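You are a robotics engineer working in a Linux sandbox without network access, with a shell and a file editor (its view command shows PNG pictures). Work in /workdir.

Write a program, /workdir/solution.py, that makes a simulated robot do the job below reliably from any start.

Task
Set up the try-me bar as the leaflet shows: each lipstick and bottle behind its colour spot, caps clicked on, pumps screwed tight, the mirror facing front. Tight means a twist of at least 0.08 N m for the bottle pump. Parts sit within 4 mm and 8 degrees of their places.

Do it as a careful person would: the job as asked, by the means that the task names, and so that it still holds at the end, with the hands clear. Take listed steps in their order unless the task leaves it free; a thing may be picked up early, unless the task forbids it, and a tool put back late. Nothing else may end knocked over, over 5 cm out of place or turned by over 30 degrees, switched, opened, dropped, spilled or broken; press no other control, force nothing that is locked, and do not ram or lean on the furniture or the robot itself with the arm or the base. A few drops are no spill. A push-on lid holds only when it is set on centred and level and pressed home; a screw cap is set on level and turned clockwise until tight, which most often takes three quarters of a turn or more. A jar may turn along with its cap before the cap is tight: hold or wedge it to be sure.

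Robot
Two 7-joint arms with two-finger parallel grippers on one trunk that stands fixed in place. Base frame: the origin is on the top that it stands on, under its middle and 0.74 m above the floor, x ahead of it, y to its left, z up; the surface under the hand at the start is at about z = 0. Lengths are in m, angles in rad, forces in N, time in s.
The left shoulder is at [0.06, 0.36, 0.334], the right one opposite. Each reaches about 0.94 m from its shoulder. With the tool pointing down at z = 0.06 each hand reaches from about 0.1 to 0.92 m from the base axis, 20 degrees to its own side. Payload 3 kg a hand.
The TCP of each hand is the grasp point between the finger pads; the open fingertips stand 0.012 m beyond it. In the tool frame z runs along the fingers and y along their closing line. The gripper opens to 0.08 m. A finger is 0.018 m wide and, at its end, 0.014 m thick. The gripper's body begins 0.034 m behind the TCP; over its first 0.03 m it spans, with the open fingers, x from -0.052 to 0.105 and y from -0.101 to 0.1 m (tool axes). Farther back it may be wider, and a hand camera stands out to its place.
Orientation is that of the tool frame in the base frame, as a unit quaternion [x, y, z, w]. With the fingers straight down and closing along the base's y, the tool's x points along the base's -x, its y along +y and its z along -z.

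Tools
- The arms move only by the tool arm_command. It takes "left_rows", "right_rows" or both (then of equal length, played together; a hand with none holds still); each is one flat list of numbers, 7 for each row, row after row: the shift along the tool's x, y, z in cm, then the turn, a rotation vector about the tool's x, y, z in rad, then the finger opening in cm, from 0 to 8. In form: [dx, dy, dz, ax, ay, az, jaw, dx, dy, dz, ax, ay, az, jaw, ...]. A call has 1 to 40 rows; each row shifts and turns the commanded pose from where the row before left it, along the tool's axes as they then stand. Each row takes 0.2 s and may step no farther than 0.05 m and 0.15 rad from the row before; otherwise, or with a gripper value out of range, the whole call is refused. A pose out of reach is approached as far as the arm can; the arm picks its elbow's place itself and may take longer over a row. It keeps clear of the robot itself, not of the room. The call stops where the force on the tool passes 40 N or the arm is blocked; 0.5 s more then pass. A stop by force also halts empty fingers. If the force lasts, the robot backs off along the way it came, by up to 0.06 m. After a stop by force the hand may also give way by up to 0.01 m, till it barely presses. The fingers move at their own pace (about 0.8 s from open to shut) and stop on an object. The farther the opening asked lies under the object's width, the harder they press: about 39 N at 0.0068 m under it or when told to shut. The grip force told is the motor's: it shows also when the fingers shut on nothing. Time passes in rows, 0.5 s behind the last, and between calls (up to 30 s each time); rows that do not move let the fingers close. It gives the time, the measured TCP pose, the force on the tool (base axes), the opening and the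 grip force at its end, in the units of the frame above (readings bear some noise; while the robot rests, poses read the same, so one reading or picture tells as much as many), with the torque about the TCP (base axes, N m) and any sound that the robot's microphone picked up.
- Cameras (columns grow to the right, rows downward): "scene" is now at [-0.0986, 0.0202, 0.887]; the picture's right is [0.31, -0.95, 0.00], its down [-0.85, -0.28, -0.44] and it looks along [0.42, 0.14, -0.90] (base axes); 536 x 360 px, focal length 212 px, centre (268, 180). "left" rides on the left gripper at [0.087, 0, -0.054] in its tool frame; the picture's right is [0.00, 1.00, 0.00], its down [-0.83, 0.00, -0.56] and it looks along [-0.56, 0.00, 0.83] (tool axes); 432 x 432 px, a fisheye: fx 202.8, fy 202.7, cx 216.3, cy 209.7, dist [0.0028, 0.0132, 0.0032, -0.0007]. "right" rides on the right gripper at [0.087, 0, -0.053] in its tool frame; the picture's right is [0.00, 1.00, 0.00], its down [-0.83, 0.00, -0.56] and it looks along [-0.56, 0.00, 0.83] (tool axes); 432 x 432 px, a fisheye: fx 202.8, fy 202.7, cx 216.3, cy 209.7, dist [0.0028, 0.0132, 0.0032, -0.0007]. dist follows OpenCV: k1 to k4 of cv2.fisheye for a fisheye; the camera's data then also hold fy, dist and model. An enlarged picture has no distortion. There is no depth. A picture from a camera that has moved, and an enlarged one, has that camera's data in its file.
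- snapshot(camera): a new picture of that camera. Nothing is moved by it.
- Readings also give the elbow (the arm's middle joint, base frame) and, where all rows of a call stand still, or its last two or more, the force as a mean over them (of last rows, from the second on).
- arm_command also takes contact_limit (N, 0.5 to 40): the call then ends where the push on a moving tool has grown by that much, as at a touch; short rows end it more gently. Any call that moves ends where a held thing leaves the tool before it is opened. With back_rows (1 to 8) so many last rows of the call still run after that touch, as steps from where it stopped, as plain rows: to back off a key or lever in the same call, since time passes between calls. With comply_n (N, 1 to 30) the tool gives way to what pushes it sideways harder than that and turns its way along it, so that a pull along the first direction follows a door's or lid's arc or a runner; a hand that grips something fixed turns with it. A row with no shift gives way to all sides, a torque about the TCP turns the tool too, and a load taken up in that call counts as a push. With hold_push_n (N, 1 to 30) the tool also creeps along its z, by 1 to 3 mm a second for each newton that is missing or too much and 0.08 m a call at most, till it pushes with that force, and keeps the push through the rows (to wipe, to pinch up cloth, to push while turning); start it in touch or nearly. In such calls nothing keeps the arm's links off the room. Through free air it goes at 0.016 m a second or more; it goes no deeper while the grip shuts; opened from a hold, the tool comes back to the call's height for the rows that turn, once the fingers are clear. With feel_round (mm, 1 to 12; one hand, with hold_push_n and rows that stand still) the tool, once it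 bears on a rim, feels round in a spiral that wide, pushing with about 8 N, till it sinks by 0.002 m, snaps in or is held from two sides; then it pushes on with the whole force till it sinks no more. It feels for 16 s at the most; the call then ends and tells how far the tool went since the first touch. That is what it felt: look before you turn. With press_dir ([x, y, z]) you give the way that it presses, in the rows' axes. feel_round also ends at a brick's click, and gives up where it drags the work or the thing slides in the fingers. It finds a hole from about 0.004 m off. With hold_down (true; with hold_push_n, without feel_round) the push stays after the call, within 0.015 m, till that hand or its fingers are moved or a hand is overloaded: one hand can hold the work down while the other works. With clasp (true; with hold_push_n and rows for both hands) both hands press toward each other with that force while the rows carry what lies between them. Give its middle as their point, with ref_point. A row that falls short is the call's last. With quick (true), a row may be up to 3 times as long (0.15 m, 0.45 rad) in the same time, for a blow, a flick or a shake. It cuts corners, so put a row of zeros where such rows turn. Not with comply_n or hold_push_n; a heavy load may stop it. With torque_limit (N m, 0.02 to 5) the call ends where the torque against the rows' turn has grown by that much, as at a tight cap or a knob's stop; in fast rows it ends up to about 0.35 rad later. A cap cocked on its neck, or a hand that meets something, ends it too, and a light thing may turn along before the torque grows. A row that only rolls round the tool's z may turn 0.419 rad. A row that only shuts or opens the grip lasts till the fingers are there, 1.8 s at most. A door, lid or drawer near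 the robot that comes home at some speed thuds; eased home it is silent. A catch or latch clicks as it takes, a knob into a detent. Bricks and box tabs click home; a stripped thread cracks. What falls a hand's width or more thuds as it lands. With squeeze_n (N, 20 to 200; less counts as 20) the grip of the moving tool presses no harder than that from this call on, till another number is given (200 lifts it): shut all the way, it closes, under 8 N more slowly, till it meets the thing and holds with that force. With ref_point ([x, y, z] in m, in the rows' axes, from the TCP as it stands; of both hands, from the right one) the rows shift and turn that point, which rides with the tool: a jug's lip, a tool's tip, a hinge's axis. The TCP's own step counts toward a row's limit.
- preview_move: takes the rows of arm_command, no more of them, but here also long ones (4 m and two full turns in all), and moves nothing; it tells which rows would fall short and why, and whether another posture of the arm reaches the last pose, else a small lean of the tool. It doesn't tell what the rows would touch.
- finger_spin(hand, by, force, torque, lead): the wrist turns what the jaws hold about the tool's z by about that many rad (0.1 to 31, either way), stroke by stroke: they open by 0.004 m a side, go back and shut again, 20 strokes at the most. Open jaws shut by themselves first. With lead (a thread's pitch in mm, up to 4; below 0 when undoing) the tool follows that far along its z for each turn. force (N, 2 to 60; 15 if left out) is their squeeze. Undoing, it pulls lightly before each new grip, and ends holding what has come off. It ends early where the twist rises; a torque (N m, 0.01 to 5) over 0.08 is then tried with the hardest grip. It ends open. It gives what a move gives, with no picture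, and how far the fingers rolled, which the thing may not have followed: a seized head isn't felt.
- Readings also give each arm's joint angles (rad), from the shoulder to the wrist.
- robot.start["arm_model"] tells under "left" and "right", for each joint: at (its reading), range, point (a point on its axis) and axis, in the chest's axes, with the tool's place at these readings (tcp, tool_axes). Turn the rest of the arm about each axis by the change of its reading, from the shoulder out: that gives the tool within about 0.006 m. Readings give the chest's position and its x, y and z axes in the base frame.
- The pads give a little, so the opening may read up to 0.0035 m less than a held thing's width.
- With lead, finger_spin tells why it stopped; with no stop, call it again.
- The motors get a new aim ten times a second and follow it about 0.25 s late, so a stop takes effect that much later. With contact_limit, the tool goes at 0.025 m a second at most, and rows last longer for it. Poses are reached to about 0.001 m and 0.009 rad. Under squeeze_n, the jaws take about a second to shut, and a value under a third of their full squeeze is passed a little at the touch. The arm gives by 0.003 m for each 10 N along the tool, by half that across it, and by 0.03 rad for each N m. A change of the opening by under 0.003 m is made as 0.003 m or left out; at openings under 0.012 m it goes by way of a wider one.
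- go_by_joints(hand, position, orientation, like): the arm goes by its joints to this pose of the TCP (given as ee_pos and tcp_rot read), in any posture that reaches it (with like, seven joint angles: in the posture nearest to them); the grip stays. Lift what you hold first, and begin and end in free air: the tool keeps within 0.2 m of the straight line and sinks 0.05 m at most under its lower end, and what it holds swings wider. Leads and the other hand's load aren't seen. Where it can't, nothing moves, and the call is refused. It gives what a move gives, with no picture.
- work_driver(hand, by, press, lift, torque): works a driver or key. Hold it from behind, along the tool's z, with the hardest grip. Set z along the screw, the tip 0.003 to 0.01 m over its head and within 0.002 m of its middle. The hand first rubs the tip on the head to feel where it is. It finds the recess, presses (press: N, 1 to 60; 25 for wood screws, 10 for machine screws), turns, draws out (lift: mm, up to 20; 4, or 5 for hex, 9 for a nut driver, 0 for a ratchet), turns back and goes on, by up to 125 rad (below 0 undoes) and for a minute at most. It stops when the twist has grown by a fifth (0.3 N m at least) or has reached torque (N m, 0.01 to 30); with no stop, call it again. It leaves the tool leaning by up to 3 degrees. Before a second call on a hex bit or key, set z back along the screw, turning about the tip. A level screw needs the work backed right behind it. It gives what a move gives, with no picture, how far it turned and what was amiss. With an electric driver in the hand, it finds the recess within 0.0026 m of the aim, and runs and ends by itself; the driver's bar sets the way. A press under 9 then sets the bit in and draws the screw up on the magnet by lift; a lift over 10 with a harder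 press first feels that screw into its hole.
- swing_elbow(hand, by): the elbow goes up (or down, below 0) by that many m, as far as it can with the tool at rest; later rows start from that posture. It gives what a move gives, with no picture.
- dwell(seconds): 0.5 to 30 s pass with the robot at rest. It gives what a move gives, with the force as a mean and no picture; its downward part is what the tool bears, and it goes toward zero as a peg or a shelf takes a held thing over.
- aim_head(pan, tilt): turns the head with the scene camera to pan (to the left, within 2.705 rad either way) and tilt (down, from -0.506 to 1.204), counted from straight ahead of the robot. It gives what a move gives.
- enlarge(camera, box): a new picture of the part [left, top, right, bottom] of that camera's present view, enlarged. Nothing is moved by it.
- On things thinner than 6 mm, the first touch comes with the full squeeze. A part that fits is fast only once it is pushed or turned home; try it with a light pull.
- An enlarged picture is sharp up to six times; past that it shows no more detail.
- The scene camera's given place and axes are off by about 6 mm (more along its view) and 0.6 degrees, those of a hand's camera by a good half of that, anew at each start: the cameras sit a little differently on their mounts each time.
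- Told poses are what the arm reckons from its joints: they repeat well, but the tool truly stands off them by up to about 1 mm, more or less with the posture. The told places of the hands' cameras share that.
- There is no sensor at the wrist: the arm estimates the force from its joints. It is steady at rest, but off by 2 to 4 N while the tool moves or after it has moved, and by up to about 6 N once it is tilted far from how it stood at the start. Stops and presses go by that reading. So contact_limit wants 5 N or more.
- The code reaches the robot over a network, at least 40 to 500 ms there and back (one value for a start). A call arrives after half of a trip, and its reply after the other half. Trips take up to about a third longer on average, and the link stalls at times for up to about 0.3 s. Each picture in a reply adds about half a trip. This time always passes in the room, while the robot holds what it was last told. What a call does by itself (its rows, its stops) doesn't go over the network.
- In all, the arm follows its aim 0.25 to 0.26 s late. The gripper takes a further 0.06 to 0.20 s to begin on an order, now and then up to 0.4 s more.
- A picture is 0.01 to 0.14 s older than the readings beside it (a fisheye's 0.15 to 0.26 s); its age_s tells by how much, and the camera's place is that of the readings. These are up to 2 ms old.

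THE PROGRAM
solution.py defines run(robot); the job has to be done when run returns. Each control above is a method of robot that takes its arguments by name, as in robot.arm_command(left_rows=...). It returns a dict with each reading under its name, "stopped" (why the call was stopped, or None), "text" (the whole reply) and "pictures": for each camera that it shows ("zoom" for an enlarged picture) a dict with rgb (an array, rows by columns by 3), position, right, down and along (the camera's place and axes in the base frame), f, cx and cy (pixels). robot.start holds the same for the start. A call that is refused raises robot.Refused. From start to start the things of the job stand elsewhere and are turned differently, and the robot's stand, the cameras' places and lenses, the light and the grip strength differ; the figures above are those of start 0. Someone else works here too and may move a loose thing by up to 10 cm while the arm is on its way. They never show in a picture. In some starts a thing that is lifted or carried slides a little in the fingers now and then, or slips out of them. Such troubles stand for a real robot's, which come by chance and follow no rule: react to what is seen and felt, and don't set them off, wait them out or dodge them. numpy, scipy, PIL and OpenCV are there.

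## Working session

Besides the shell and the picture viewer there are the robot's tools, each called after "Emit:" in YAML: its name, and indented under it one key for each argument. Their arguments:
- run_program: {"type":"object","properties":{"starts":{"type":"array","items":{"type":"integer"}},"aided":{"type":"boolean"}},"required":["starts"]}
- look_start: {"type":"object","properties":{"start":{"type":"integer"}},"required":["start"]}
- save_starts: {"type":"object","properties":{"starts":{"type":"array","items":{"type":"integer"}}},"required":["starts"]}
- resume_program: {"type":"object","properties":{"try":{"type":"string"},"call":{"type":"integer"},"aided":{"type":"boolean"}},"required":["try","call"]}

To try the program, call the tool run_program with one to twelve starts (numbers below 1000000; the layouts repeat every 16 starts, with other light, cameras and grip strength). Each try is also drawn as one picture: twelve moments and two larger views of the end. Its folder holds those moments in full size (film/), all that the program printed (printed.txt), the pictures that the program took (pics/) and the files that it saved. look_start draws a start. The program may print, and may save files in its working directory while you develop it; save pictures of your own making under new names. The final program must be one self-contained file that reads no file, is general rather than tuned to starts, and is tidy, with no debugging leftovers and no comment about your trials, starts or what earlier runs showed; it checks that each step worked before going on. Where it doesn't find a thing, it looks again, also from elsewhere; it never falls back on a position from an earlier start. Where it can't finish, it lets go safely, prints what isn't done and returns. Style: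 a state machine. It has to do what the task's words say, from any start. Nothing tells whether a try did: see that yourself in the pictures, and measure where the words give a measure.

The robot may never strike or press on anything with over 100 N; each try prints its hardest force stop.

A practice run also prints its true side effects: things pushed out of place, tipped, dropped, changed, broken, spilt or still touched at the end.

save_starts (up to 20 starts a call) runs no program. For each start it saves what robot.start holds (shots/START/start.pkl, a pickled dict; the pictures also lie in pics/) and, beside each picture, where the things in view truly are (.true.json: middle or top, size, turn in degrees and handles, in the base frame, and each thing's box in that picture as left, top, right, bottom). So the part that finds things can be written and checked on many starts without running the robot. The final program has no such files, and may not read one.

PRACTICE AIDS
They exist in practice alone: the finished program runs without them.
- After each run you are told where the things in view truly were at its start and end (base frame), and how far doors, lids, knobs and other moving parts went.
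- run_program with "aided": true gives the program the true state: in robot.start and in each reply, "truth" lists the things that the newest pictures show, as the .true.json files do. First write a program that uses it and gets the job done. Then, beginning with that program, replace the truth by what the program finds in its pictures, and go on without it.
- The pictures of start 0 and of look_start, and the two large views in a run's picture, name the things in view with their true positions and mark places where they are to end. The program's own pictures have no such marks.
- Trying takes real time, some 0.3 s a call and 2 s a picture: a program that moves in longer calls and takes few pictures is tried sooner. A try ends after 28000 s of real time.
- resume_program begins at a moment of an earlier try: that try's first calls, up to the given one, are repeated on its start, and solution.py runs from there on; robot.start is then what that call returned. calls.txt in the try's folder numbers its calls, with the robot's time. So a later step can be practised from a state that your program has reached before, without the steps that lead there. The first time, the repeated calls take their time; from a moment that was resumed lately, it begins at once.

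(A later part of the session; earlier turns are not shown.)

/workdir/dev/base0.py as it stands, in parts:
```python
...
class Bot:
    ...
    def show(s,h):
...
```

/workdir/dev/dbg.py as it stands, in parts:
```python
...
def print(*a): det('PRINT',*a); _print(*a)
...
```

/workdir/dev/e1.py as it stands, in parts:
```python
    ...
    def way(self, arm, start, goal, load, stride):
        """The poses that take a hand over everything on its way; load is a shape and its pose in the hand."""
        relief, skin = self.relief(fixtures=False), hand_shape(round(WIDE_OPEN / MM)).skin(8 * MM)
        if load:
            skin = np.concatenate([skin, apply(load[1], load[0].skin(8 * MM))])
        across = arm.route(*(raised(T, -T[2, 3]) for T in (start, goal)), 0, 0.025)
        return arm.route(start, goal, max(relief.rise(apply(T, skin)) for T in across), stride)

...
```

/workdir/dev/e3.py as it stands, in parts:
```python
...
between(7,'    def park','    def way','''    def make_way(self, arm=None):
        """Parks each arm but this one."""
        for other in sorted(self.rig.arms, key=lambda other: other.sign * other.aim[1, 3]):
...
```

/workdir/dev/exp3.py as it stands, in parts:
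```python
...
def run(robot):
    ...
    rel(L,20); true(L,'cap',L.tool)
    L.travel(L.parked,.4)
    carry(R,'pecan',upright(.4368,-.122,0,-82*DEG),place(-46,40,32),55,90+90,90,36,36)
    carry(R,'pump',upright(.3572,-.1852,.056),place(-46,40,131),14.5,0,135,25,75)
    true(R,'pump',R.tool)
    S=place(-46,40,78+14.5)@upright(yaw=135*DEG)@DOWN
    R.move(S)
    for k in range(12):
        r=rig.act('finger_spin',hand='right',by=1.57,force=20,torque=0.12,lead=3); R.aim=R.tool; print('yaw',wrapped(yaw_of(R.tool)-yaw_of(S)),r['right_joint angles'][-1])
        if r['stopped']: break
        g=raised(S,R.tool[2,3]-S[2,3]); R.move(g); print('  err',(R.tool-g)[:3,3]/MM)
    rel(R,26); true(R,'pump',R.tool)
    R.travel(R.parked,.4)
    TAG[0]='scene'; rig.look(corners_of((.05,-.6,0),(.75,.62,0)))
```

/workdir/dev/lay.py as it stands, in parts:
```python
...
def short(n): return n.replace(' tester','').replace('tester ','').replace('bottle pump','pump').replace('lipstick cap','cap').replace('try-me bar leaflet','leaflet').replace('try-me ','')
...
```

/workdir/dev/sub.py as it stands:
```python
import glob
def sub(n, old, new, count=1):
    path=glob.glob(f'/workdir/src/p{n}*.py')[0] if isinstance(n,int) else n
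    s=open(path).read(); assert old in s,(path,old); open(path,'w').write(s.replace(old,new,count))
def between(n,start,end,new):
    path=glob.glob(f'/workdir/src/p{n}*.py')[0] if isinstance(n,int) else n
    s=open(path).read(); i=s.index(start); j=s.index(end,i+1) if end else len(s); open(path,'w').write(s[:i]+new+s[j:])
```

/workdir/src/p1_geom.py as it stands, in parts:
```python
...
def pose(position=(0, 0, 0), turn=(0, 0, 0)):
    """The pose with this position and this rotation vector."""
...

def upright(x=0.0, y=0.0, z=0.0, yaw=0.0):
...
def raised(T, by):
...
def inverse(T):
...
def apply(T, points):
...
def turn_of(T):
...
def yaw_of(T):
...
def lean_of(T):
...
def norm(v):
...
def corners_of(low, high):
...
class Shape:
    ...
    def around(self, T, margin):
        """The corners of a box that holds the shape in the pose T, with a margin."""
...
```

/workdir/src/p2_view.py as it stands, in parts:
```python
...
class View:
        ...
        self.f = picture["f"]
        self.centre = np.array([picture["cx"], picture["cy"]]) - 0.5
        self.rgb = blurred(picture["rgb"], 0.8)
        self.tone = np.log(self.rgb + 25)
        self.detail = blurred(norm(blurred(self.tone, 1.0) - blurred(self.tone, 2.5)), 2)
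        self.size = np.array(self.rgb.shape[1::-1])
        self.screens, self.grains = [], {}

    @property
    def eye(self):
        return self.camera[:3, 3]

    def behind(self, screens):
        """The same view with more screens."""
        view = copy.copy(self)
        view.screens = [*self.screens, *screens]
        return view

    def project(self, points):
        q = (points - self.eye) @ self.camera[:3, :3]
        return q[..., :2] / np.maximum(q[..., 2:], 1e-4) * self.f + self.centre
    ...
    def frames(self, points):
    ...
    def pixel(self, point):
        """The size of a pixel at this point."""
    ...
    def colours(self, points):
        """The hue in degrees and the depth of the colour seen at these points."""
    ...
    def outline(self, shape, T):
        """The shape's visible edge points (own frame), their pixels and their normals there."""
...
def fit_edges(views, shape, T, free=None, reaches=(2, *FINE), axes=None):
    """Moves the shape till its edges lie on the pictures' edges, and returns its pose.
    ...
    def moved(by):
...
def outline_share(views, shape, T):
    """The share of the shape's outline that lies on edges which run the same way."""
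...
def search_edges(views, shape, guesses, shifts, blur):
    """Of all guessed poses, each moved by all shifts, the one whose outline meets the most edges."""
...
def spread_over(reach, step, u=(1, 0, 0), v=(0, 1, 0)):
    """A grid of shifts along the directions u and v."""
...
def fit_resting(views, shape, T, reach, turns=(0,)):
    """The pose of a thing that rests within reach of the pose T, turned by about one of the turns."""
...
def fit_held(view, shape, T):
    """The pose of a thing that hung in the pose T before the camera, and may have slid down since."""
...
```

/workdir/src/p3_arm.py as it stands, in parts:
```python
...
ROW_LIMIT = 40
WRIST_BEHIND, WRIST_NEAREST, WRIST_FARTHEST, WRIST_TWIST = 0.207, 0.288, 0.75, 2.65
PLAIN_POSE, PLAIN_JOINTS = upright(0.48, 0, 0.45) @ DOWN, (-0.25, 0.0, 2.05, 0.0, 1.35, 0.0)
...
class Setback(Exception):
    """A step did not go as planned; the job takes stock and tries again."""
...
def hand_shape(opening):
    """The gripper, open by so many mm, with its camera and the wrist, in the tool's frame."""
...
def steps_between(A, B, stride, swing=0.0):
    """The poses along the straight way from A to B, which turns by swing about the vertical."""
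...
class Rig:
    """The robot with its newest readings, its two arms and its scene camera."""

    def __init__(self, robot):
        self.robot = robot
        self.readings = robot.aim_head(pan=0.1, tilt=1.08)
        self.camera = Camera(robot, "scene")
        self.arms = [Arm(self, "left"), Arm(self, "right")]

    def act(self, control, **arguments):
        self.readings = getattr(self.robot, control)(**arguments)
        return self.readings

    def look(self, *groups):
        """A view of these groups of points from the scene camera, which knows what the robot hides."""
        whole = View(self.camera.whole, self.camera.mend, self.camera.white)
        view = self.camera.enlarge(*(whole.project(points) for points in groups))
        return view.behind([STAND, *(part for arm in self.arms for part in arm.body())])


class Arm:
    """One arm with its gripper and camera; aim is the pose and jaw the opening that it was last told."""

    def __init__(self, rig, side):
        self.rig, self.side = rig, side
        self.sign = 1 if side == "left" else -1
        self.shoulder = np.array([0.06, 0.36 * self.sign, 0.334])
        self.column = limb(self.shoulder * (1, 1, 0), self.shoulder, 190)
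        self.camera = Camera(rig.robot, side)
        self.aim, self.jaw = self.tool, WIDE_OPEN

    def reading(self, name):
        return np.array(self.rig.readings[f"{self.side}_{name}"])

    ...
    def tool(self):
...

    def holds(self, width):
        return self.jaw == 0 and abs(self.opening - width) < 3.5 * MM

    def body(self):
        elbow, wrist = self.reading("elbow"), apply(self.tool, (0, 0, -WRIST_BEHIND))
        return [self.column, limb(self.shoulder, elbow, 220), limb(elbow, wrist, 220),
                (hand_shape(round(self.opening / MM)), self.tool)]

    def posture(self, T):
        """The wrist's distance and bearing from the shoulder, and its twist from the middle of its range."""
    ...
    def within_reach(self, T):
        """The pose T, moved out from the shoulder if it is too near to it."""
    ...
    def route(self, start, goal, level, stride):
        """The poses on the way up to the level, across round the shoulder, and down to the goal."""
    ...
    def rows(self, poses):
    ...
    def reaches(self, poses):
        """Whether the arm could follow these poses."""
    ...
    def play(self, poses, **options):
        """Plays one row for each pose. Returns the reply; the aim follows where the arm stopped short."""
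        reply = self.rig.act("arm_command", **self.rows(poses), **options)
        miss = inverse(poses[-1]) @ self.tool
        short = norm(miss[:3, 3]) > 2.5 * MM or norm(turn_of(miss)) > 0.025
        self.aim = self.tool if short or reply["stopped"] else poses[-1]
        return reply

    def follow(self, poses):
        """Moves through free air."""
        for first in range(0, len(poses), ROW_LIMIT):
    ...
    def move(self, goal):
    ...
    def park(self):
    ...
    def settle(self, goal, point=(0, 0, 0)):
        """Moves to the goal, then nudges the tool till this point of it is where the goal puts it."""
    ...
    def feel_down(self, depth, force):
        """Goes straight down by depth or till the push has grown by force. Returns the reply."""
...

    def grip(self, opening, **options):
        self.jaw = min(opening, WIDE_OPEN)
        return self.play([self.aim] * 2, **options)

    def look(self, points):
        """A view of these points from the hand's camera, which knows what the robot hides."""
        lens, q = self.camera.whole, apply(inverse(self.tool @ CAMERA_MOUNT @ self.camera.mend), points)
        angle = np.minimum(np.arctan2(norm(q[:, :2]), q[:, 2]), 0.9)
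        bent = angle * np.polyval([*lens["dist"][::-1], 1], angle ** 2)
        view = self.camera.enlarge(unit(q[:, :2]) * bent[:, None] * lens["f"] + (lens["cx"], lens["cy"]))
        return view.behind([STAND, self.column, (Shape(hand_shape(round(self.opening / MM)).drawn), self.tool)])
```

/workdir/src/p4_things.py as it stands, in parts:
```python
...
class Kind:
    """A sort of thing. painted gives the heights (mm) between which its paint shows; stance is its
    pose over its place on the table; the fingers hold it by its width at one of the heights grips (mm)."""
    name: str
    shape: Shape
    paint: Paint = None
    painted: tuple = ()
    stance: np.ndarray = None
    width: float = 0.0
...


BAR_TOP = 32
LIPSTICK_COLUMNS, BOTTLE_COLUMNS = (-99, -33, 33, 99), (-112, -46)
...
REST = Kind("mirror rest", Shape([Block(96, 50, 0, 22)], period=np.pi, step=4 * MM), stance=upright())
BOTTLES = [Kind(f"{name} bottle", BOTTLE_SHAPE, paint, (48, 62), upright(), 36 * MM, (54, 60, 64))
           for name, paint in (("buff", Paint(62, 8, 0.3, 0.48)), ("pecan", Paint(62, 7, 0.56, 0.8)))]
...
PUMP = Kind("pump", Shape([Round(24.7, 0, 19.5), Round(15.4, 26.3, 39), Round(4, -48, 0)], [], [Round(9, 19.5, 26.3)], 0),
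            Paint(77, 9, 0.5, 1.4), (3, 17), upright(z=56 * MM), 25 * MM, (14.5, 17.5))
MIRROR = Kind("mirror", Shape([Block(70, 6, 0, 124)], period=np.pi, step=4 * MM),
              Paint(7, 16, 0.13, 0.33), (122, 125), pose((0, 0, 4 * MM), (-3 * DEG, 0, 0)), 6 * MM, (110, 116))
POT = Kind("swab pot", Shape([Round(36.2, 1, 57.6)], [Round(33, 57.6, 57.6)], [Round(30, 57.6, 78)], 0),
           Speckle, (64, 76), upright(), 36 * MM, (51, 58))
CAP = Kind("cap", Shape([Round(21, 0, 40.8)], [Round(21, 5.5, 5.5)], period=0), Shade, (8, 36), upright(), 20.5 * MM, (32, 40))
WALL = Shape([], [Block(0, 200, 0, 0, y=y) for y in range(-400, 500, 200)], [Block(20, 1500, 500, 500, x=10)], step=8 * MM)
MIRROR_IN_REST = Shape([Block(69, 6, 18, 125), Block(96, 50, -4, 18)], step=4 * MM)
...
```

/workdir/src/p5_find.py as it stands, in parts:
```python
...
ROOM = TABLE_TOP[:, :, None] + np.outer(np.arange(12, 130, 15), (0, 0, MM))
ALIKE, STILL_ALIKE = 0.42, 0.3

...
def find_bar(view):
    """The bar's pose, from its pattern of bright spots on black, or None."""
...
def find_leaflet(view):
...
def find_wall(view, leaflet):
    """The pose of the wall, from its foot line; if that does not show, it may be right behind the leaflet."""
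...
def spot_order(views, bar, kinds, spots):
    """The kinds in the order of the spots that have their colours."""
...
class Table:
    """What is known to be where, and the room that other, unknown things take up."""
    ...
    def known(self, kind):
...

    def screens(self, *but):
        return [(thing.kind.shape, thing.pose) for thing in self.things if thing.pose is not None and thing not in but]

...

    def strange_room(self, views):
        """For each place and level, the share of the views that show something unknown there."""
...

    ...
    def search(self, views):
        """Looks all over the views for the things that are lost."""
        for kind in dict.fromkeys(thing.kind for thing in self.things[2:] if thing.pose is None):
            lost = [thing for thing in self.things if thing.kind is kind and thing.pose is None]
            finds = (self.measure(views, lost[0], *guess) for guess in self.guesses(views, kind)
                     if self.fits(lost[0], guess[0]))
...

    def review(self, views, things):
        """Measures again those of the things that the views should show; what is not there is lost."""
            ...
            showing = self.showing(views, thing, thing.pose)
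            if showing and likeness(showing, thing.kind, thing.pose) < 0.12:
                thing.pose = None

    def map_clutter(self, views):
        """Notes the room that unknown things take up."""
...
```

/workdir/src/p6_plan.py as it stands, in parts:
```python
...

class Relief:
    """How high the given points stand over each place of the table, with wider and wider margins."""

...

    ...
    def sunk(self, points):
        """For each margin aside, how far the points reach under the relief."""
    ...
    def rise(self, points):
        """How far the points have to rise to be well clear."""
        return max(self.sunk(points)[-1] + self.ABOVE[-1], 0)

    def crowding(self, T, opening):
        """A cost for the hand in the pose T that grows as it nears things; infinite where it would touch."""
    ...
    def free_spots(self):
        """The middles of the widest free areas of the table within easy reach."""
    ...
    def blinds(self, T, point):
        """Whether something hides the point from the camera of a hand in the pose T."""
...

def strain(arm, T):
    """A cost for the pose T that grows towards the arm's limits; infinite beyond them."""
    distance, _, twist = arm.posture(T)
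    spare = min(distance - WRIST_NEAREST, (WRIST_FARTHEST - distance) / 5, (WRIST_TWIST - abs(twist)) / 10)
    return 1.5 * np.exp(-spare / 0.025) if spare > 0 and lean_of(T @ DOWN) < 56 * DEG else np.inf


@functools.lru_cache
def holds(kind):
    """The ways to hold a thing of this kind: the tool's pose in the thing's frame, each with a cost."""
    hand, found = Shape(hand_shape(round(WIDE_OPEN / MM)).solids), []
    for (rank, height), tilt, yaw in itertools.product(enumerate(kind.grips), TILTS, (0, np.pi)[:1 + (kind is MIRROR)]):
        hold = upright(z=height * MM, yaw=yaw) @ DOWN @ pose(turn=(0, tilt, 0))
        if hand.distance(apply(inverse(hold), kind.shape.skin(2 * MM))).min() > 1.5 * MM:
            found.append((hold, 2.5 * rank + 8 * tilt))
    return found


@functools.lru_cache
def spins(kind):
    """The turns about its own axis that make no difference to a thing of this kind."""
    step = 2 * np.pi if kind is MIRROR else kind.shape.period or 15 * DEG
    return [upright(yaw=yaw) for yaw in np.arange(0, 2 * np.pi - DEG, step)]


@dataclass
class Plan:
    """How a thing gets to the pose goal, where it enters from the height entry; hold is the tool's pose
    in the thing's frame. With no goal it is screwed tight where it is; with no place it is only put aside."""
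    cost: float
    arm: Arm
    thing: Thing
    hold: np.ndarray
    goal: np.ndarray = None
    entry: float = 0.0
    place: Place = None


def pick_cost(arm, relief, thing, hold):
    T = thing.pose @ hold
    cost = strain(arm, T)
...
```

```bash
cd /workdir; mkdir -p dev/old; cp src/*.py dev/old/; cd dev; python3 - <<'E'
from sub import *
# ---- arm
sub(3,"0.207, 0.288, 0.75, 2.65","0.207, 0.306, 0.76, 2.65")
sub(3,'''    """The robot with its newest readings, its two arms and its scene camera."""

    def __init__(self, robot):
        self.robot = robot
''','''    """The robot with its newest readings, what it has heard, its two arms and its scene camera."""

    def __init__(self, robot):
        self.robot, self.heard = robot, ""
''')
sub(3,'''(**arguments)
        return self.readings''','''(**arguments)
        self.heard += self.readings["text"].partition("heard:")[2].partition("\\n")[0]
        return self.readings''')
sub(3,'''    """One arm with its gripper and camera; aim is the pose and jaw the opening that it was last told."""
''','''    """One arm with its gripper and camera; aim is the pose and jaw the opening that it was last told.

    doubts lists the poses that it had trouble with, each with the cost of trying it again.
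    """
''')
sub(3,"self.aim, self.jaw = self.tool, WIDE_OPEN","self.aim, self.jaw, self.doubts = self.tool, WIDE_OPEN, []")
between(3,"    def holds(self","    def body",'''    @property
    def holding(self):
        return self.jaw == 0 and self.opening > 2 * MM

''')
sub(3,'''        reply = self.rig.act("arm_command", **self.rows(poses), **options)
''','''        held = self.holding
        reply = self.rig.act("arm_command", **self.rows(poses), **options)
''')
sub(3,'''else poses[-1]
        return reply
''','''else poses[-1]
        if held and (not self.holding or "left the tool" in str(reply["stopped"])):
            raise Setback(f"the {self.side} hand has lost what it held")
        return reply
''')
between(3,"    def grip(self","    def look(self, points",'''    def sink_to(self, level, beyond=0.0):
        """Goes gently down to the level, and beyond, unless it bears on something. Returns how far it is short."""
        for force in (6, 9):
            if self.tool[2, 3] > level + 2 * MM:
                self.feel_down(self.aim[2, 3] - level + beyond, force)
        return self.tool[2, 3] - level

    def grip(self, opening, squeeze=200):
        self.jaw = min(opening, WIDE_OPEN)
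        self.rig.act("arm_command", **self.rows([self.aim] * 2), squeeze_n=squeeze)

''')
# ---- things
between(4,'''    """A sort of thing.''',"BAR_TOP = 32",'''    """A sort of thing. painted gives the heights (mm) between which its paint shows; stance is its pose
    over its place on the table. The fingers hold it by its width, with squeeze (N) at most, at one of the
    heights grips (mm) or, if it has fallen over, at the height waist."""
    name: str
    shape: Shape
    paint: Paint = None
    painted: tuple = ()
    stance: np.ndarray = None
    width: float = 0.0
    grips: tuple = ()
    waist: float = 0.0
    squeeze: float = 200


''')
sub(4,"(54, 60, 64))","(54, 60, 64), 46)")
sub(4,"(41,))","(41,), 31)")
sub(4,"(14.5, 17.5))","(14.5, 17.5, 21), 12)")
sub(4,"(110, 116))","(110, 116), 98)")
sub(4,"(51, 58))","(51, 58), 48, 25)")
sub(4,'''Shade, (8, 36), upright(), 20.5 * MM, (32, 40))''','''
           Shade, (8, 36), upright(), 20.5 * MM, (32, 40), 32, 25)''')
sub(4,"period=0), \n","period=0),\n")
# ---- find
sub(5,"ALIKE, STILL_ALIKE = 0.42, 0.3","ALIKE, STILL_ALIKE = 0.42, 0.12")
sub(5,"thing.pose) < 0.12:","thing.pose) < STILL_ALIKE:")
sub(5,'''    def screens(self, *but):''','''    def lost(self, kind):
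        return [thing for thing in self.things if thing.kind is kind and thing.pose is None]

    def screens(self, *but):''')
sub(5,"lost = [thing for thing in self.things if thing.kind is kind and thing.pose is None]\n            finds","lost = self.lost(kind)\n            finds")
sub(5,'''    def strange_room(self''','''    def share_seen(self, views, thing, T):
        """How much of the thing's outline the sharpest few views show near the pose T."""
        shape = thing.kind.shape
        views = [view.behind(self.screens(thing)) for view in views if view.frames(apply(T, shape.corners)).mean() > 0.7]
        views = sorted((view for view in views if len(view.outline(shape, T)[0]) > 25), key=lambda view: view.pixel(T[:3, 3]))
        return np.mean([outline_share([view], shape, fit_edges([view], shape, T)) for view in views[:3]] or 0)

    def strange_room(self''')
between(5,"    def map_clutter",None,'''    def review_bar(self, views):
        """Finds the bar again if it has moved."""
        for T in itertools.chain([self.bar.pose], map(find_bar, views[::-1])):
            if T is not None and self.share_seen(views, self.bar, T) > 0.5:
                self.bar.pose = fit_edges([view.behind(self.screens(self.bar)) for view in views], BAR.shape, T)
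                return

    def map_clutter(self, views):
        """Notes the room that unknown things take up, less what has become known since."""
        points = self.clutter
        if not len(points):
            filled = np.minimum.accumulate(self.strange_room(views) > 0.6, -1)
            points = ROOM[ndimage.binary_opening(filled, np.ones((4, 4, 1)))] + (0, 0, 15 * MM)
        for shape, T in self.screens():
            points = points[shape.distance(apply(inverse(raised(T, 15 * MM)), points)) > 25 * MM]
        self.clutter = points
''')
# ---- plan
between(6,"TILTS =","class Relief",'''TILTS, LYING_TILTS = np.array([0, 12, -12, 24, 36, 48]) * DEG, np.array([60, -42]) * DEG
JAW_SLACK = 10 * MM
STROKE = 1.0


@dataclass(eq=False)
class Place:
    """Where a thing belongs. seat is its pose in the bar's frame. Counted from there, it enters at the
    height entry, has to be well centred at the height rim, and rests at the height loose till it is
    fastened to the thing in the place on."""
    kind: Kind
    seat: np.ndarray
    entry: float
    rim: float
    loose: float = 0.0
    on: "Place" = None
    thing: Thing = None
    done: bool = False
    setbacks: int = 0

    @property
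    def name(self):
        return f"{self.kind.name} of the {self.on.name}" if self.on else self.kind.name


ASIDE = Place(None, None, 48 * MM, 18 * MM)


def leaflet_steps(views, bar):
    """The places of the bar, step by step in the leaflet's order."""
    def pocket(kind, x, y, floor):
        depth = (BAR_TOP - floor) * MM
        return Place(kind, upright(x * MM, y * MM, floor * MM), depth, depth)

    bottles = [pocket(kind, x, 40, 10) for kind, x in zip(spot_order(views, bar, BOTTLES, SPOT_PLACES[4:]), BOTTLE_COLUMNS)]
    lipsticks = [pocket(kind, x, -28, 16)
                 for kind, x in zip(spot_order(views, bar, LIPSTICKS, SPOT_PLACES[:4]), LIPSTICK_COLUMNS)]
    pumps = [Place(PUMP, raised(bottle.seat, 62 * MM), 59 * MM, 11.3 * MM, 6 * MM, bottle) for bottle in bottles]
    caps = [Place(CAP, raised(lipstick.seat, 36 * MM), 35 * MM, 15 * MM, on=lipstick) for lipstick in lipsticks]
    return [bottles, pumps, [pocket(POT, 112, 40, 12)], [pocket(MIRROR, 36, 52, 10)], lipsticks, caps]


''')
sub(6,'''        return max(self.sunk(points)[-1] + self.ABOVE[-1], 0)''','''        return max(self.sunk(points)[-1], 45 * MM - points[:, 2].min()) + self.ABOVE[-1]''')
between(6,"def strain",None,'''def strain(arm, T):
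    """A cost for the pose T that grows towards the arm's limits; infinite beyond them."""
    (distance, bearing, twist), lean = arm.posture(T), lean_of(T @ DOWN)
    outward = np.arcsin(T[0, 2] * np.cos(bearing) + T[1, 2] * np.sin(bearing))
    nearest = max(WRIST_NEAREST - 0.088 * (1 - np.cos(outward)), 0.11 + 0.55 * outward)
    spare = min(distance - nearest, (WRIST_FARTHEST - distance) / 5, (WRIST_TWIST - abs(twist)) / 10)
    if spare < 0 or lean > 62 * DEG or abs(T[2, 1]) > 0.3:
        return np.inf
    doubt = sum(cost for D, cost in arm.doubts if gap(D, T) < 20 * MM and norm(turn_of(inverse(D) @ T)) < 0.3)
    return 1.5 * np.exp(-spare / 0.025) + 20 * max(-arm.sign * bearing - 1, 0) + doubt


@functools.lru_cache
def holds(kind):
    """The ways to hold a thing of this kind: the tool's pose in the thing's frame, each with a cost."""
    off_axis, across = max(17 * MM - kind.width / 2, 0), upright(yaw=np.pi / 2)
    ways = [(upright(z=height * MM), tilt, 2.5 * rank) for rank, height in enumerate(kind.grips) for tilt in TILTS]
    ways += [(across @ upright(np.sign(tilt) * off_axis, z=kind.waist * MM), tilt, 12) for tilt in LYING_TILTS]
    hand, found = hand_shape(round(WIDE_OPEN / MM)), []
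    for (point, tilt, cost), side in itertools.product(ways, (0, np.pi) if kind is MIRROR else (0,)):
        hold = upright(yaw=side) @ point @ DOWN @ pose(turn=(0, tilt, 0))
        if hand.distance(apply(inverse(hold), kind.shape.skin(2 * MM))).min() > 1.5 * MM:
            found.append((hold, cost + 8 * abs(tilt) + (tilt < 0)))
    return found


def span(kind, hold):
    """The width of the thing between the fingers."""
    return 2 * kind.shape.high[0] if kind is MIRROR and abs(hold[0, 1]) > 0.5 else kind.width


@functools.lru_cache
def spins(kind):
    """The turns about its own axis that make no difference to a thing of this kind."""
    step = 2 * np.pi if kind is MIRROR else kind.shape.period or 15 * DEG
    return [upright(yaw=yaw) for yaw in np.arange(0, 2 * np.pi - DEG, step)]


@dataclass
class Plan:
    """How a thing gets to the pose goal of a place; hold is the tool's pose in the thing's frame.
    With no goal, the thing is fastened where it is."""
    cost: float
    arm: Arm
    thing: Thing
    hold: np.ndarray
    place: Place
    goal: np.ndarray = None
    tries: int = 0

    @property
    def width(self):
        return span(self.thing.kind, self.hold)


def hand_cost(arm, relief, kind, T, hold):
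    """The cost of having the open hand round a thing in the pose T."""
    cost = strain(arm, T @ hold)
    if cost < np.inf:
        cost += relief.crowding(T @ hold, span(kind, hold) + JAW_SLACK)
    if cost < np.inf:
        cost += 3 * relief.blinds(T @ hold, (T @ hold)[:3, 3] - (0, 0, 24 * MM))
    return cost


def cheapest(cost, options):
    return min(((cost(option), option) for option in options), key=lambda pair: pair[0])


def picks(arms, relief, thing):
    """For each arm and hold that can take the thing: the cost, the arm, the hold and its best spin."""
    kind = thing.kind
    for arm, (hold, awkward) in itertools.product(arms, holds(kind)):
        cost, spin = cheapest(lambda spin: hand_cost(arm, relief, kind, thing.pose, spin @ hold), spins(kind))
        if cost < np.inf:
            yield awkward + cost, arm, hold, spin


def carry_plans(arms, relief, thing, goals):
    """The plans to bring the thing to one of the goals, each a place and a pose. There the camera is
    best kept in front, where the bar's spots show."""
    kind = thing.kind
    for (picking, arm, hold, taken), (place, goal) in itertools.product(picks(arms, relief, thing), goals):
        putting, given = cheapest(lambda spin: hand_cost(arm, relief, kind, goal, spin @ hold) + 2 * (1 + (spin @ hold)[1, 0]),
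                                  spins(kind))
        if putting < np.inf:
            yield Plan(picking + putting, arm, thing, taken @ hold, place, goal @ given @ inverse(taken))


def fastening_plans(arms, relief, place):
    """The plans to grip the thing that sits loose in this place, with room for the strokes."""
    hold, _ = holds(place.kind)[0]
    for arm, spin in itertools.product(arms, spins(place.kind)):
        sweep = [spin @ upright(yaw=-share * STROKE) @ hold for share in np.linspace(-0.2, 1.6, 7)]
        cost = np.mean([hand_cost(arm, relief, place.kind, place.thing.pose, T) for T in sweep])
        if cost < np.inf:
            yield Plan(cost, arm, place.thing, spin @ hold, place)
''')
E
cat > ../src/p7_job.py <<'E'


# ---------------------------------------------------------------- the job

BAR_VANTAGES = ((0.04, 0.08, 0.27, 30), (0.02, -0.06, 0.21, 0), (0, 0.07, 0.2, -90),
                (0.02, -0.1, 0.29, -90), (-0.02, 0, 0.23, -150))
VANTAGES = (((0.21, 0.08), (0.3, 0.08, -80)), ((0.52, 0.17), (0.42, 0.14, 0)), ((0.38, 0.42), (0.42, 0.3, 70)),
            ((0.38, 0.42), (0.55, 0.29, 105)), ((0.36, 0.22), (0.42, 0.34, -100)), ((0.38, 0.42), (0.48, 0.6, -91)))
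NUDGES = np.array([(0, 0), (1.2, 0), (-1.2, 0), (0.5, 1.1), (-0.5, -1.1), (0.7, -1.1), (-0.7, 1.1),
                   (2.2, 0.5), (-2.2, -0.5), (2.2, -0.7), (-2.2, 0.7)]) * MM
OVER_GRIP, HOVER = 45 * MM, 4 * MM
CLEARING_COST = 16
SETBACKS_PER_PLACE, SETBACKS_IN_ALL = 9, 30

State = enum.Enum("State", "CALIBRATE SURVEY CHOOSE PREPARE APPROACH REACH GRIP CARRY SEAT CLICK SCREW RELEASE "
                           "INSPECT RECOVER VERIFY FINISH END")


def patch(x, y, half):
    return corners_of((x - half, y - half, 0), (x + half, y + half, 0.06))


def overlook(T):
    return raised(T, 0.28 - T[2, 3])


class Job:
    """The state machine: each state is the method of its name, which returns the next state.

    in_hand is the pose of the carried thing in the tool's frame; origin is where it was taken from.
    """

    def __init__(self, robot):
        self.rig, self.table = Rig(robot), Table()
        self.steps, self.plan, self.cleared = [], None, set()
        self.in_hand = self.origin = self.wall = None
        self.surveys = self.setbacks = 0

    def run(self):
        state = State.CALIBRATE
        while state is not State.END:
            try:
                state = getattr(self, state.name.lower())()
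            except (Setback, self.rig.robot.Refused) as setback:
                print(f"{state.name.lower()}: {setback}")
                self.setbacks += 1
                state = State.END if state is State.FINISH else State.RECOVER
        undone = [place.name for place in self.places if not place.done] if self.steps else ["everything"]
        print("Not done: " + ", ".join(undone) if undone else "The try-me bar is set up.")

    # ---- states

    def calibrate(self):
        """Finds the bar, mends the three cameras on its spots and reads the spots' colours."""
        self.find_backdrop()
        bar = self.table.bar.pose = self.seek_bar()
        views = []
        for arm in self.rig.arms:
            views += self.bar_views(arm, BAR_VANTAGES)
            bar = calibrate(arm.camera, views[-len(BAR_VANTAGES):], bar, 0.05)
        self.make_way()
        views.append(self.rig.look(BAR.shape.around(bar, 20 * MM)))
        self.table.bar.pose = calibrate(self.rig.camera, views[-1:], bar, 1e-5)
        self.steps = leaflet_steps(views, bar)
        return State.SURVEY

    def survey(self):
        """Looks over the whole table, each time from other sides, for what has moved or is lost."""
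        views = list(self.hand_views())
        self.find_backdrop()
        views.append(self.rig.look(*(corners_of((x, y, 0), (x + 0.22, y + 0.4, 0.04))
                                     for x in (0.09, 0.29, 0.49) for y in (-0.53, -0.15, 0.23))))
        self.table.review_bar(views)
        self.table.review(views, self.loose_things())
        self.review_places(views, self.places)
        self.cleared = {thing for thing in self.cleared if thing.pose is not None}
        self.table.search(views)
        self.table.map_clutter(views)
        return State.CHOOSE

    def choose(self):
        """Plans the next move of the first step that is still open."""
        self.plan = None
        for step in self.steps:
            places = [place for place in step if not place.done and place.setbacks < SETBACKS_PER_PLACE
                      and (place.on is None or place.on.done)]
            if places:
                plans = next(filter(None, self.options(places)), None)
                if plans:
                    self.plan = min(plans, key=lambda plan: plan.cost)
                    return State.PREPARE
                for place in places:
                    place.setbacks += 3
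                raise Setback(f"the {places[0].kind.name} is not in sight, or not in reach")
        return State.VERIFY

    def prepare(self):
        """Brings the arm into play and makes sure that it can go all the way."""
        plan, arm = self.plan, self.plan.arm
        ends = [T @ plan.hold for T in (plan.thing.pose, plan.goal) if T is not None]
        self.make_way(arm)
        arm.swing(np.mean([arm.posture(T)[1] for T in ends]))
        there = [*self.way(arm, arm.aim, overlook(ends[0]), None, 0.2), *steps_between(overlook(ends[0]), ends[0], 0.1)]
        onward = self.way(arm, ends[0], ends[-1], (plan.thing.kind.shape, inverse(plan.hold)), 0.2)
        if arm.reaches(there + onward):
            return State.APPROACH
        arm.doubts.append((ends[-1] if arm.reaches(there) else ends[0], np.inf))
        return State.CHOOSE

    def approach(self):
        """Goes over the thing and makes sure that it and its neighbours are still there."""
        arm, thing = self.plan.arm, self.plan.thing
        arm.jaw = min(self.plan.width + JAW_SLACK, WIDE_OPEN)
        self.travel(arm, overlook(thing.pose @ self.plan.hold))
        near = [other for other in self.loose_things() if gap(other.pose, thing.pose) < 0.2]
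        self.table.review([arm.look(patch(*thing.pose[:2, 3], 0.11))], near)
        for other in near:
            if other.pose is None:
                raise Setback(f"the {other.kind.name} is no longer where it was")
        return State.REACH

    def reach(self):
        """Centres the open fingers over the thing and lowers them round it."""
        arm, thing, hold = self.plan.arm, self.plan.thing, self.plan.hold
        for _ in range(3):
            before = thing.pose
            arm.move(raised(before @ hold, OVER_GRIP))
            self.look_closely(arm, thing)
            if gap(before, thing.pose) < 2 * MM and norm(turn_of(inverse(before) @ thing.pose)) < 4 * DEG:
                break
        goal = thing.pose @ hold
        arm.settle(raised(goal, OVER_GRIP))
        if arm.sink_to(goal[2, 3]) > 2.5 * MM:
            raise Setback(f"the hand met something beside the {thing.kind.name}")
        arm.settle(goal)
        return State.SCREW if self.plan.goal is None and thing.kind is PUMP else State.GRIP

    def grip(self):
        """Shuts the fingers on the thing and sees how it sits between them."""
        arm, thing, shape = self.plan.arm, self.plan.thing, self.plan.thing.kind.shape
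        self.rig.heard = ""
        arm.grip(0, thing.kind.squeeze)
        if abs(arm.opening - self.plan.width) > 4 * MM:
            raise Setback(f"the fingers did not close on the {thing.kind.name}")
        if self.plan.goal is None:
            return State.CLICK
        self.in_hand = inverse(self.plan.hold)
        T = arm.tool @ self.in_hand
        T = raised(T, thing.pose[2, 3] - T[2, 3])
        view = arm.look(shape.around(T, 12 * MM)).behind(self.table.screens(thing))
        T = search_edges([view], shape, [T], spread_over(3.2 * MM, 0.8 * MM), 0.4 * MM)
        self.origin, thing.pose = fit_edges([view], shape, T, (1, 1, 0, 0, 0, 0)), None
        self.in_hand = inverse(arm.tool) @ self.origin
        return State.CARRY

    def carry(self):
        """Brings the thing over its place."""
        plan = self.plan
        self.travel(plan.arm, raised(plan.goal, plan.place.entry + 20 * MM) @ inverse(self.in_hand))
        return State.SEAT

    def seat(self):
        """Lines the thing up with its place by sight, then tries round about till it goes all the way down."""
        arm, place = self.plan.arm, self.plan.place
        in_hand = self.measure_load()
        goal = self.measure_goal() @ inverse(in_hand)
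        arm.move(raised(goal, place.entry + HOVER))
        if arm.sink_to(goal[2, 3] + place.rim + HOVER) < HOVER:
            for nudge in NUDGES:
                shift = apply(upright(yaw=yaw_of(goal)), (*nudge, place.rim + HOVER))
                arm.settle(pose(shift) @ goal, in_hand[:3, 3])
                if arm.sink_to(goal[2, 3] + place.loose, 5 * MM) < 0.6 * (place.rim - place.loose):
                    return State.CLICK if place.kind is CAP else State.RELEASE
        raise Setback(f"the {self.plan.thing.kind.name} does not go down into its place")

    def click(self):
        """Presses the cap till it snaps home; one that stays silent a second time was home already."""
        for force in (14, 19, 25):
            if "snap" not in self.rig.heard:
                self.plan.arm.feel_down(12 * MM, force)
        self.plan.place.done = "snap" in self.rig.heard or self.plan.goal is None
        return State.RELEASE

    def screw(self):
        """Turns the pump, stroke by stroke, till it is tight."""
        arm, start = self.plan.arm, self.plan.arm.aim
        for _ in range(24):
            reply = self.rig.act("finger_spin", hand=arm.side, by=STROKE, force=20, torque=0.13, lead=3)
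            arm.aim = arm.tool
            if reply["stopped"]:
                break
            arm.move(raised(start, arm.tool[2, 3] - start[2, 3]))
        if "torque asked for" not in str(reply["stopped"]):
            raise Setback("the pump did not get tight")
        self.plan.place.done = True
        return State.RELEASE

    def release(self):
        """Opens the fingers and lifts them off the thing."""
        arm = self.plan.arm
        arm.grip(self.plan.width + JAW_SLACK)
        arm.move(raised(arm.aim, 60 * MM))
        return State.INSPECT

    def inspect(self):
        """Makes sure that the thing has stayed where it was put."""
        arm, thing, place = self.plan.arm, self.plan.thing, self.plan.place
        if place is ASIDE:
            self.cleared.add(thing)
            thing.pose = self.plan.goal
            self.look_closely(arm, thing)
        else:
            place.thing = thing
            self.review_places([arm.look(thing.kind.shape.around(self.seat_of(place), 15 * MM))], [place])
            if place.thing is None or (self.plan.goal is None and not place.done):
                raise Setback(f"the {thing.kind.name} is off its place")
        self.in_hand = None
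        return State.CHOOSE

    def recover(self):
        """With the thing still in the hand, tries once more, then puts it back; else lets go and takes stock."""
        plan, self.plan = self.plan, None
        in_hand, self.in_hand = self.in_hand, None
        if plan:
            arm = plan.arm
            plan.tries += 1
            plan.place.setbacks += 1
            trouble = plan.thing.pose if in_hand is None else plan.goal
            if trouble is not None:
                arm.doubts.append((trouble @ plan.hold, 8))
            if in_hand is not None:
                arm.grip(0, plan.thing.kind.squeeze)
            if in_hand is not None and arm.holding:
                if plan.tries == 2:
                    plan.place, plan.goal = ASIDE, self.origin
                if plan.tries < 5:
                    self.plan, self.in_hand = plan, in_hand
                    return State.CARRY
                arm.sink_to(0)
            if arm.holding:
                arm.grip(arm.opening + JAW_SLACK)
            arm.move(raised(arm.aim, max(0.2 - arm.aim[2, 3], 0)))
        if self.setbacks > SETBACKS_IN_ALL:
            return State.FINISH
        return State.SURVEY if self.steps else State.CALIBRATE

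    def verify(self):
        """Makes sure that all that was done still holds."""
        done = [place for place in self.places if place.done]
        views = self.bar_views(min(self.rig.arms, key=lambda arm: arm.sign * arm.aim[1, 3]), BAR_VANTAGES[::3], 0.1)
        self.make_way()
        views.append(self.rig.look(BAR.shape.around(raised(self.table.bar.pose, 50 * MM), 55 * MM)))
        self.table.review_bar(views)
        self.review_places(views, done)
        for place in done:
            if not place.done:
                place.setbacks += 3
                raise Setback(f"the {place.name} is no longer in its place")
        return State.FINISH

    def finish(self):
        """Takes both hands away."""
        self.make_way()
        return State.END

    # ---- what is known

    @property
    def places(self):
        return [place for step in self.steps for place in step]

    def seat_of(self, place):
        return self.table.bar.pose @ place.seat

    def loose_things(self):
        placed = [place.thing for place in self.places]
        return [thing for thing in self.table.things[2:] if thing.pose is not None and thing not in placed]

    def wanted(self, places):
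        return [thing for thing in self.loose_things() if any(place.kind is thing.kind for place in places)]

    def review_places(self, views, places):
        """Notes in which of the places the views show their things; what bears another thing is there, too."""
        for place in places[::-1]:
            thing = place.thing or next(iter(self.table.lost(place.kind)), None)
            if thing and (place.on is None or place.on.thing):
                share, height = max((self.table.share_seen(views, thing, raised(self.seat_of(place), height)), height)
                                    for height in {0, place.loose})
                there = share > (0.5 if place.on else 0.3) or any(top.on is place and top.thing for top in self.places)
                place.thing, thing.pose = (thing, raised(self.seat_of(place), height)) if there else (None, None)
                place.done = there and not height and (place.done or not place.on)

    def relief(self, *but, coming=(), fixtures=True):
        shapes = [*self.table.screens(*but), *coming]
        if fixtures:
            shapes += [STAND, (WALL, self.wall), *(arm.column for arm in self.rig.arms)]
        return Relief(np.concatenate([self.table.clutter, *(apply(T, shape.skin(3 * MM)) for shape, T in shapes)]))

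    # ---- planning

    def options(self, places):
        """Lists of plans that bring these places on, the most pressing first."""
        arms, wanted = self.rig.arms, self.wanted(places)
        yield [plan for place in places if place.thing for plan in fastening_plans(arms, self.relief(place.thing), place)]
        fallen = [thing for thing in wanted if lean_of(thing.pose) > 6 * DEG]
        yield [plan for thing in fallen if thing.kind is not MIRROR for plan in self.aside_plans(thing)]
        yield [plan for thing in fallen for plan in self.placing_plans(thing, places)]
        for thing, cost in self.hemmed_in():
            yield [plan for plan in self.clearing_plans([thing]) if plan.cost < cost + CLEARING_COST / 2]
        plans = [plan for thing in wanted for plan in self.placing_plans(thing, places)]
        yield [plan for plan in plans if plan.cost < CLEARING_COST]
        yield [*plans, *self.clearing_plans(wanted)]

    def placing_plans(self, thing, places):
        goals = [(place, self.seat_of(place)) for place in places if place.kind is thing.kind and not place.thing]
        return carry_plans(self.rig.arms, self.relief(thing), thing, goals)

    def aside_plans(self, thing):
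        """The plans to stand the thing on a free spot of the table, or the mirror in its rest."""
        relief = self.relief(thing)
        if thing.kind is MIRROR:
            spots = [rest.pose @ upright(z=MIRROR.stance[2, 3], yaw=yaw) for rest in self.table.known(REST) for yaw in (0, np.pi)]
        elif thing.kind is PUMP:
            spots = []
        else:
            spots = [upright(*spot, 0, yaw_of(self.table.bar.pose)) for spot in relief.free_spots()]
        return carry_plans(self.rig.arms, relief, thing, [(ASIDE, T) for T in spots])

    def clearing_plans(self, wanted):
        """The plans to put a wanted thing aside, or one that stands in its way."""
        for thing in self.wanted(self.places):
            distance = min((gap(thing.pose, other.pose) for other in wanted), default=np.inf)
            if distance < 0.13 and thing not in self.cleared and (thing.kind is not MIRROR or thing in wanted):
                for plan in self.aside_plans(thing):
                    plan.cost += CLEARING_COST + 150 * distance
                    yield plan

    def hemmed_in(self):
        """The loose things that will be hard to take once the steps before theirs are done, each with that cost."""
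        gone, coming = [], []
        for step in self.steps:
            gone += self.wanted(step)
            for thing in self.wanted(step):
                if any(gap(T, thing.pose) < 0.13 for _, T in coming):
                    costs = [cost for cost, *_ in picks(self.rig.arms, self.relief(*gone, coming=coming), thing)]
                    if min(costs, default=np.inf) > CLEARING_COST:
                        yield thing, min(costs, default=np.inf)
            coming += [(place.kind.shape, self.seat_of(place)) for place in step if not place.thing]

    # ---- moving

    def make_way(self, arm=None):
        """Parks each arm but this one."""
        for other in sorted(self.rig.arms, key=lambda other: other.sign * other.aim[1, 3]):
            if other is not arm:
                other.park()

    def way(self, arm, start, goal, load, stride):
        """The poses that take a hand over everything on its way; load is a shape and its pose in the hand."""
        relief, skin = self.relief(fixtures=False), hand_shape(round(WIDE_OPEN / MM)).skin(8 * MM)
        if load:
            skin = np.concatenate([skin, apply(load[1], load[0].skin(8 * MM))])
        across = arm.route(*(raised(T, -T[2, 3]) for T in (start, goal)), 0, 0.025)
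        return arm.route(start, goal, max(relief.rise(apply(T, skin)) for T in across), stride)

    def travel(self, arm, goal):
        load = None if self.in_hand is None else (self.plan.thing.kind.shape, self.in_hand)
        arm.follow(self.way(arm, arm.aim, goal, load, 0.035))

    # ---- looking

    def look_from(self, arm, T, points):
        """A view of the points from a hand that points down from about the upright pose T."""
        goal = arm.within_reach(upright(np.clip(T[0, 3], 0.22, 0.55), *T[1:3, 3], yaw_of(T)) @ DOWN)
        self.make_way(arm)
        if abs(arm.posture(goal)[1] - arm.posture(arm.aim)[1]) > 0.9:
            arm.swing(arm.posture(goal)[1])
        self.travel(arm, goal)
        return arm.look(points)

    def bar_views(self, arm, vantages, height=0.0):
        """Views of the bar, and of the room over it up to this height."""
        bar = self.table.bar.pose
        room = np.concatenate([BAR.shape.around(raised(bar, z), 15 * MM) for z in (0, height)])
        return [self.look_from(arm, upright(bar[0, 3] + x, bar[1, 3] + y * arm.sign, z, yaw * DEG * arm.sign), room)
                for x, y, z, yaw in vantages]

    def hand_views(self):
        """Views of all the table from the hands, from other sides each time."""
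        swing = upright(yaw=0.6 * np.sin(2 * self.surveys))
        self.surveys += 1
        for arm, ((u, v), (x, y, yaw)) in itertools.product(self.rig.arms, VANTAGES):
            T = upright(u, v * arm.sign) @ swing @ upright(x - u, (y - v) * arm.sign, 0.31, yaw * DEG * arm.sign)
            if strain(arm, upright(MM) @ arm.within_reach(T @ DOWN)) < np.inf:
                yield self.look_from(arm, T, patch(u, v * arm.sign, 0.15))

    def find_backdrop(self):
        self.make_way()
        view = self.rig.look(corners_of((0.42, -0.3, 0), (0.75, 0.4, 0.27)))
        self.table.leaflet.pose = find_leaflet(view)
        self.wall = find_wall(view, self.table.leaflet.pose)

    def seek_bar(self):
        for view in itertools.chain([self.rig.look(corners_of((0.15, -0.3, 0), (0.6, 0.35, 0)))], self.hand_views()):
            bar = find_bar(view)
            if bar is not None:
                return bar
        raise Setback("the bar is not in sight")

    def look_closely(self, arm, thing):
        view = arm.look(thing.kind.shape.around(thing.pose, 12 * MM)).behind(self.table.screens(thing))
        T = fit_resting([view], thing.kind.shape, thing.pose, 9 * MM, (0, -6 * DEG, 6 * DEG))
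        thing.pose = T if outline_share([view], thing.kind.shape, T) > 0.35 else None
        if thing.pose is None:
            raise Setback(f"the {thing.kind.name} is not where it should be")

    def measure_load(self):
        """The pose that the carried thing now has in the tool's frame."""
        arm, shape = self.plan.arm, self.plan.thing.kind.shape
        T = arm.tool @ self.in_hand
        view = arm.look(np.concatenate([shape.around(raised(T, z), 8 * MM) for z in (0, -12 * MM)]))
        return inverse(arm.tool) @ fit_held(view, shape, T)

    def measure_goal(self):
        """The plan's goal as the working hand's camera sees it: by the thing to go on, or by the bar."""
        arm, place = self.plan.arm, self.plan.place
        if place is ASIDE:
            return self.plan.goal
        if place.on:
            mark = place.on.thing
            points = mark.kind.shape.around(mark.pose, 10 * MM)
        else:
            mark = self.table.bar
            points = apply(mark.pose, (place.seat[0, 3], -20 * MM, BAR_TOP * MM)) + spread_over(0.08, 0.08)
        view = arm.look(points).behind([*self.table.screens(mark), (self.plan.thing.kind.shape, arm.tool @ self.in_hand)])
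        T = fit_resting([view], mark.kind.shape, mark.pose, 5 * MM)
        if outline_share([view], mark.kind.shape, T) < 0.3:
            raise Setback(f"the {mark.kind.name} is not where it was")
        return T @ inverse(mark.pose) @ self.plan.goal


def run(robot):
    Job(robot).run()
E
grep -h "inspect share" ../runs/018*/detail.txt | awk '{print $4}' | sort -n | head -12 | tr '\n' ' '
```

```text
0.08 0.43 0.54 0.59 0.59 0.63 0.66 0.67 0.68 0.68 0.68 0.68 
```

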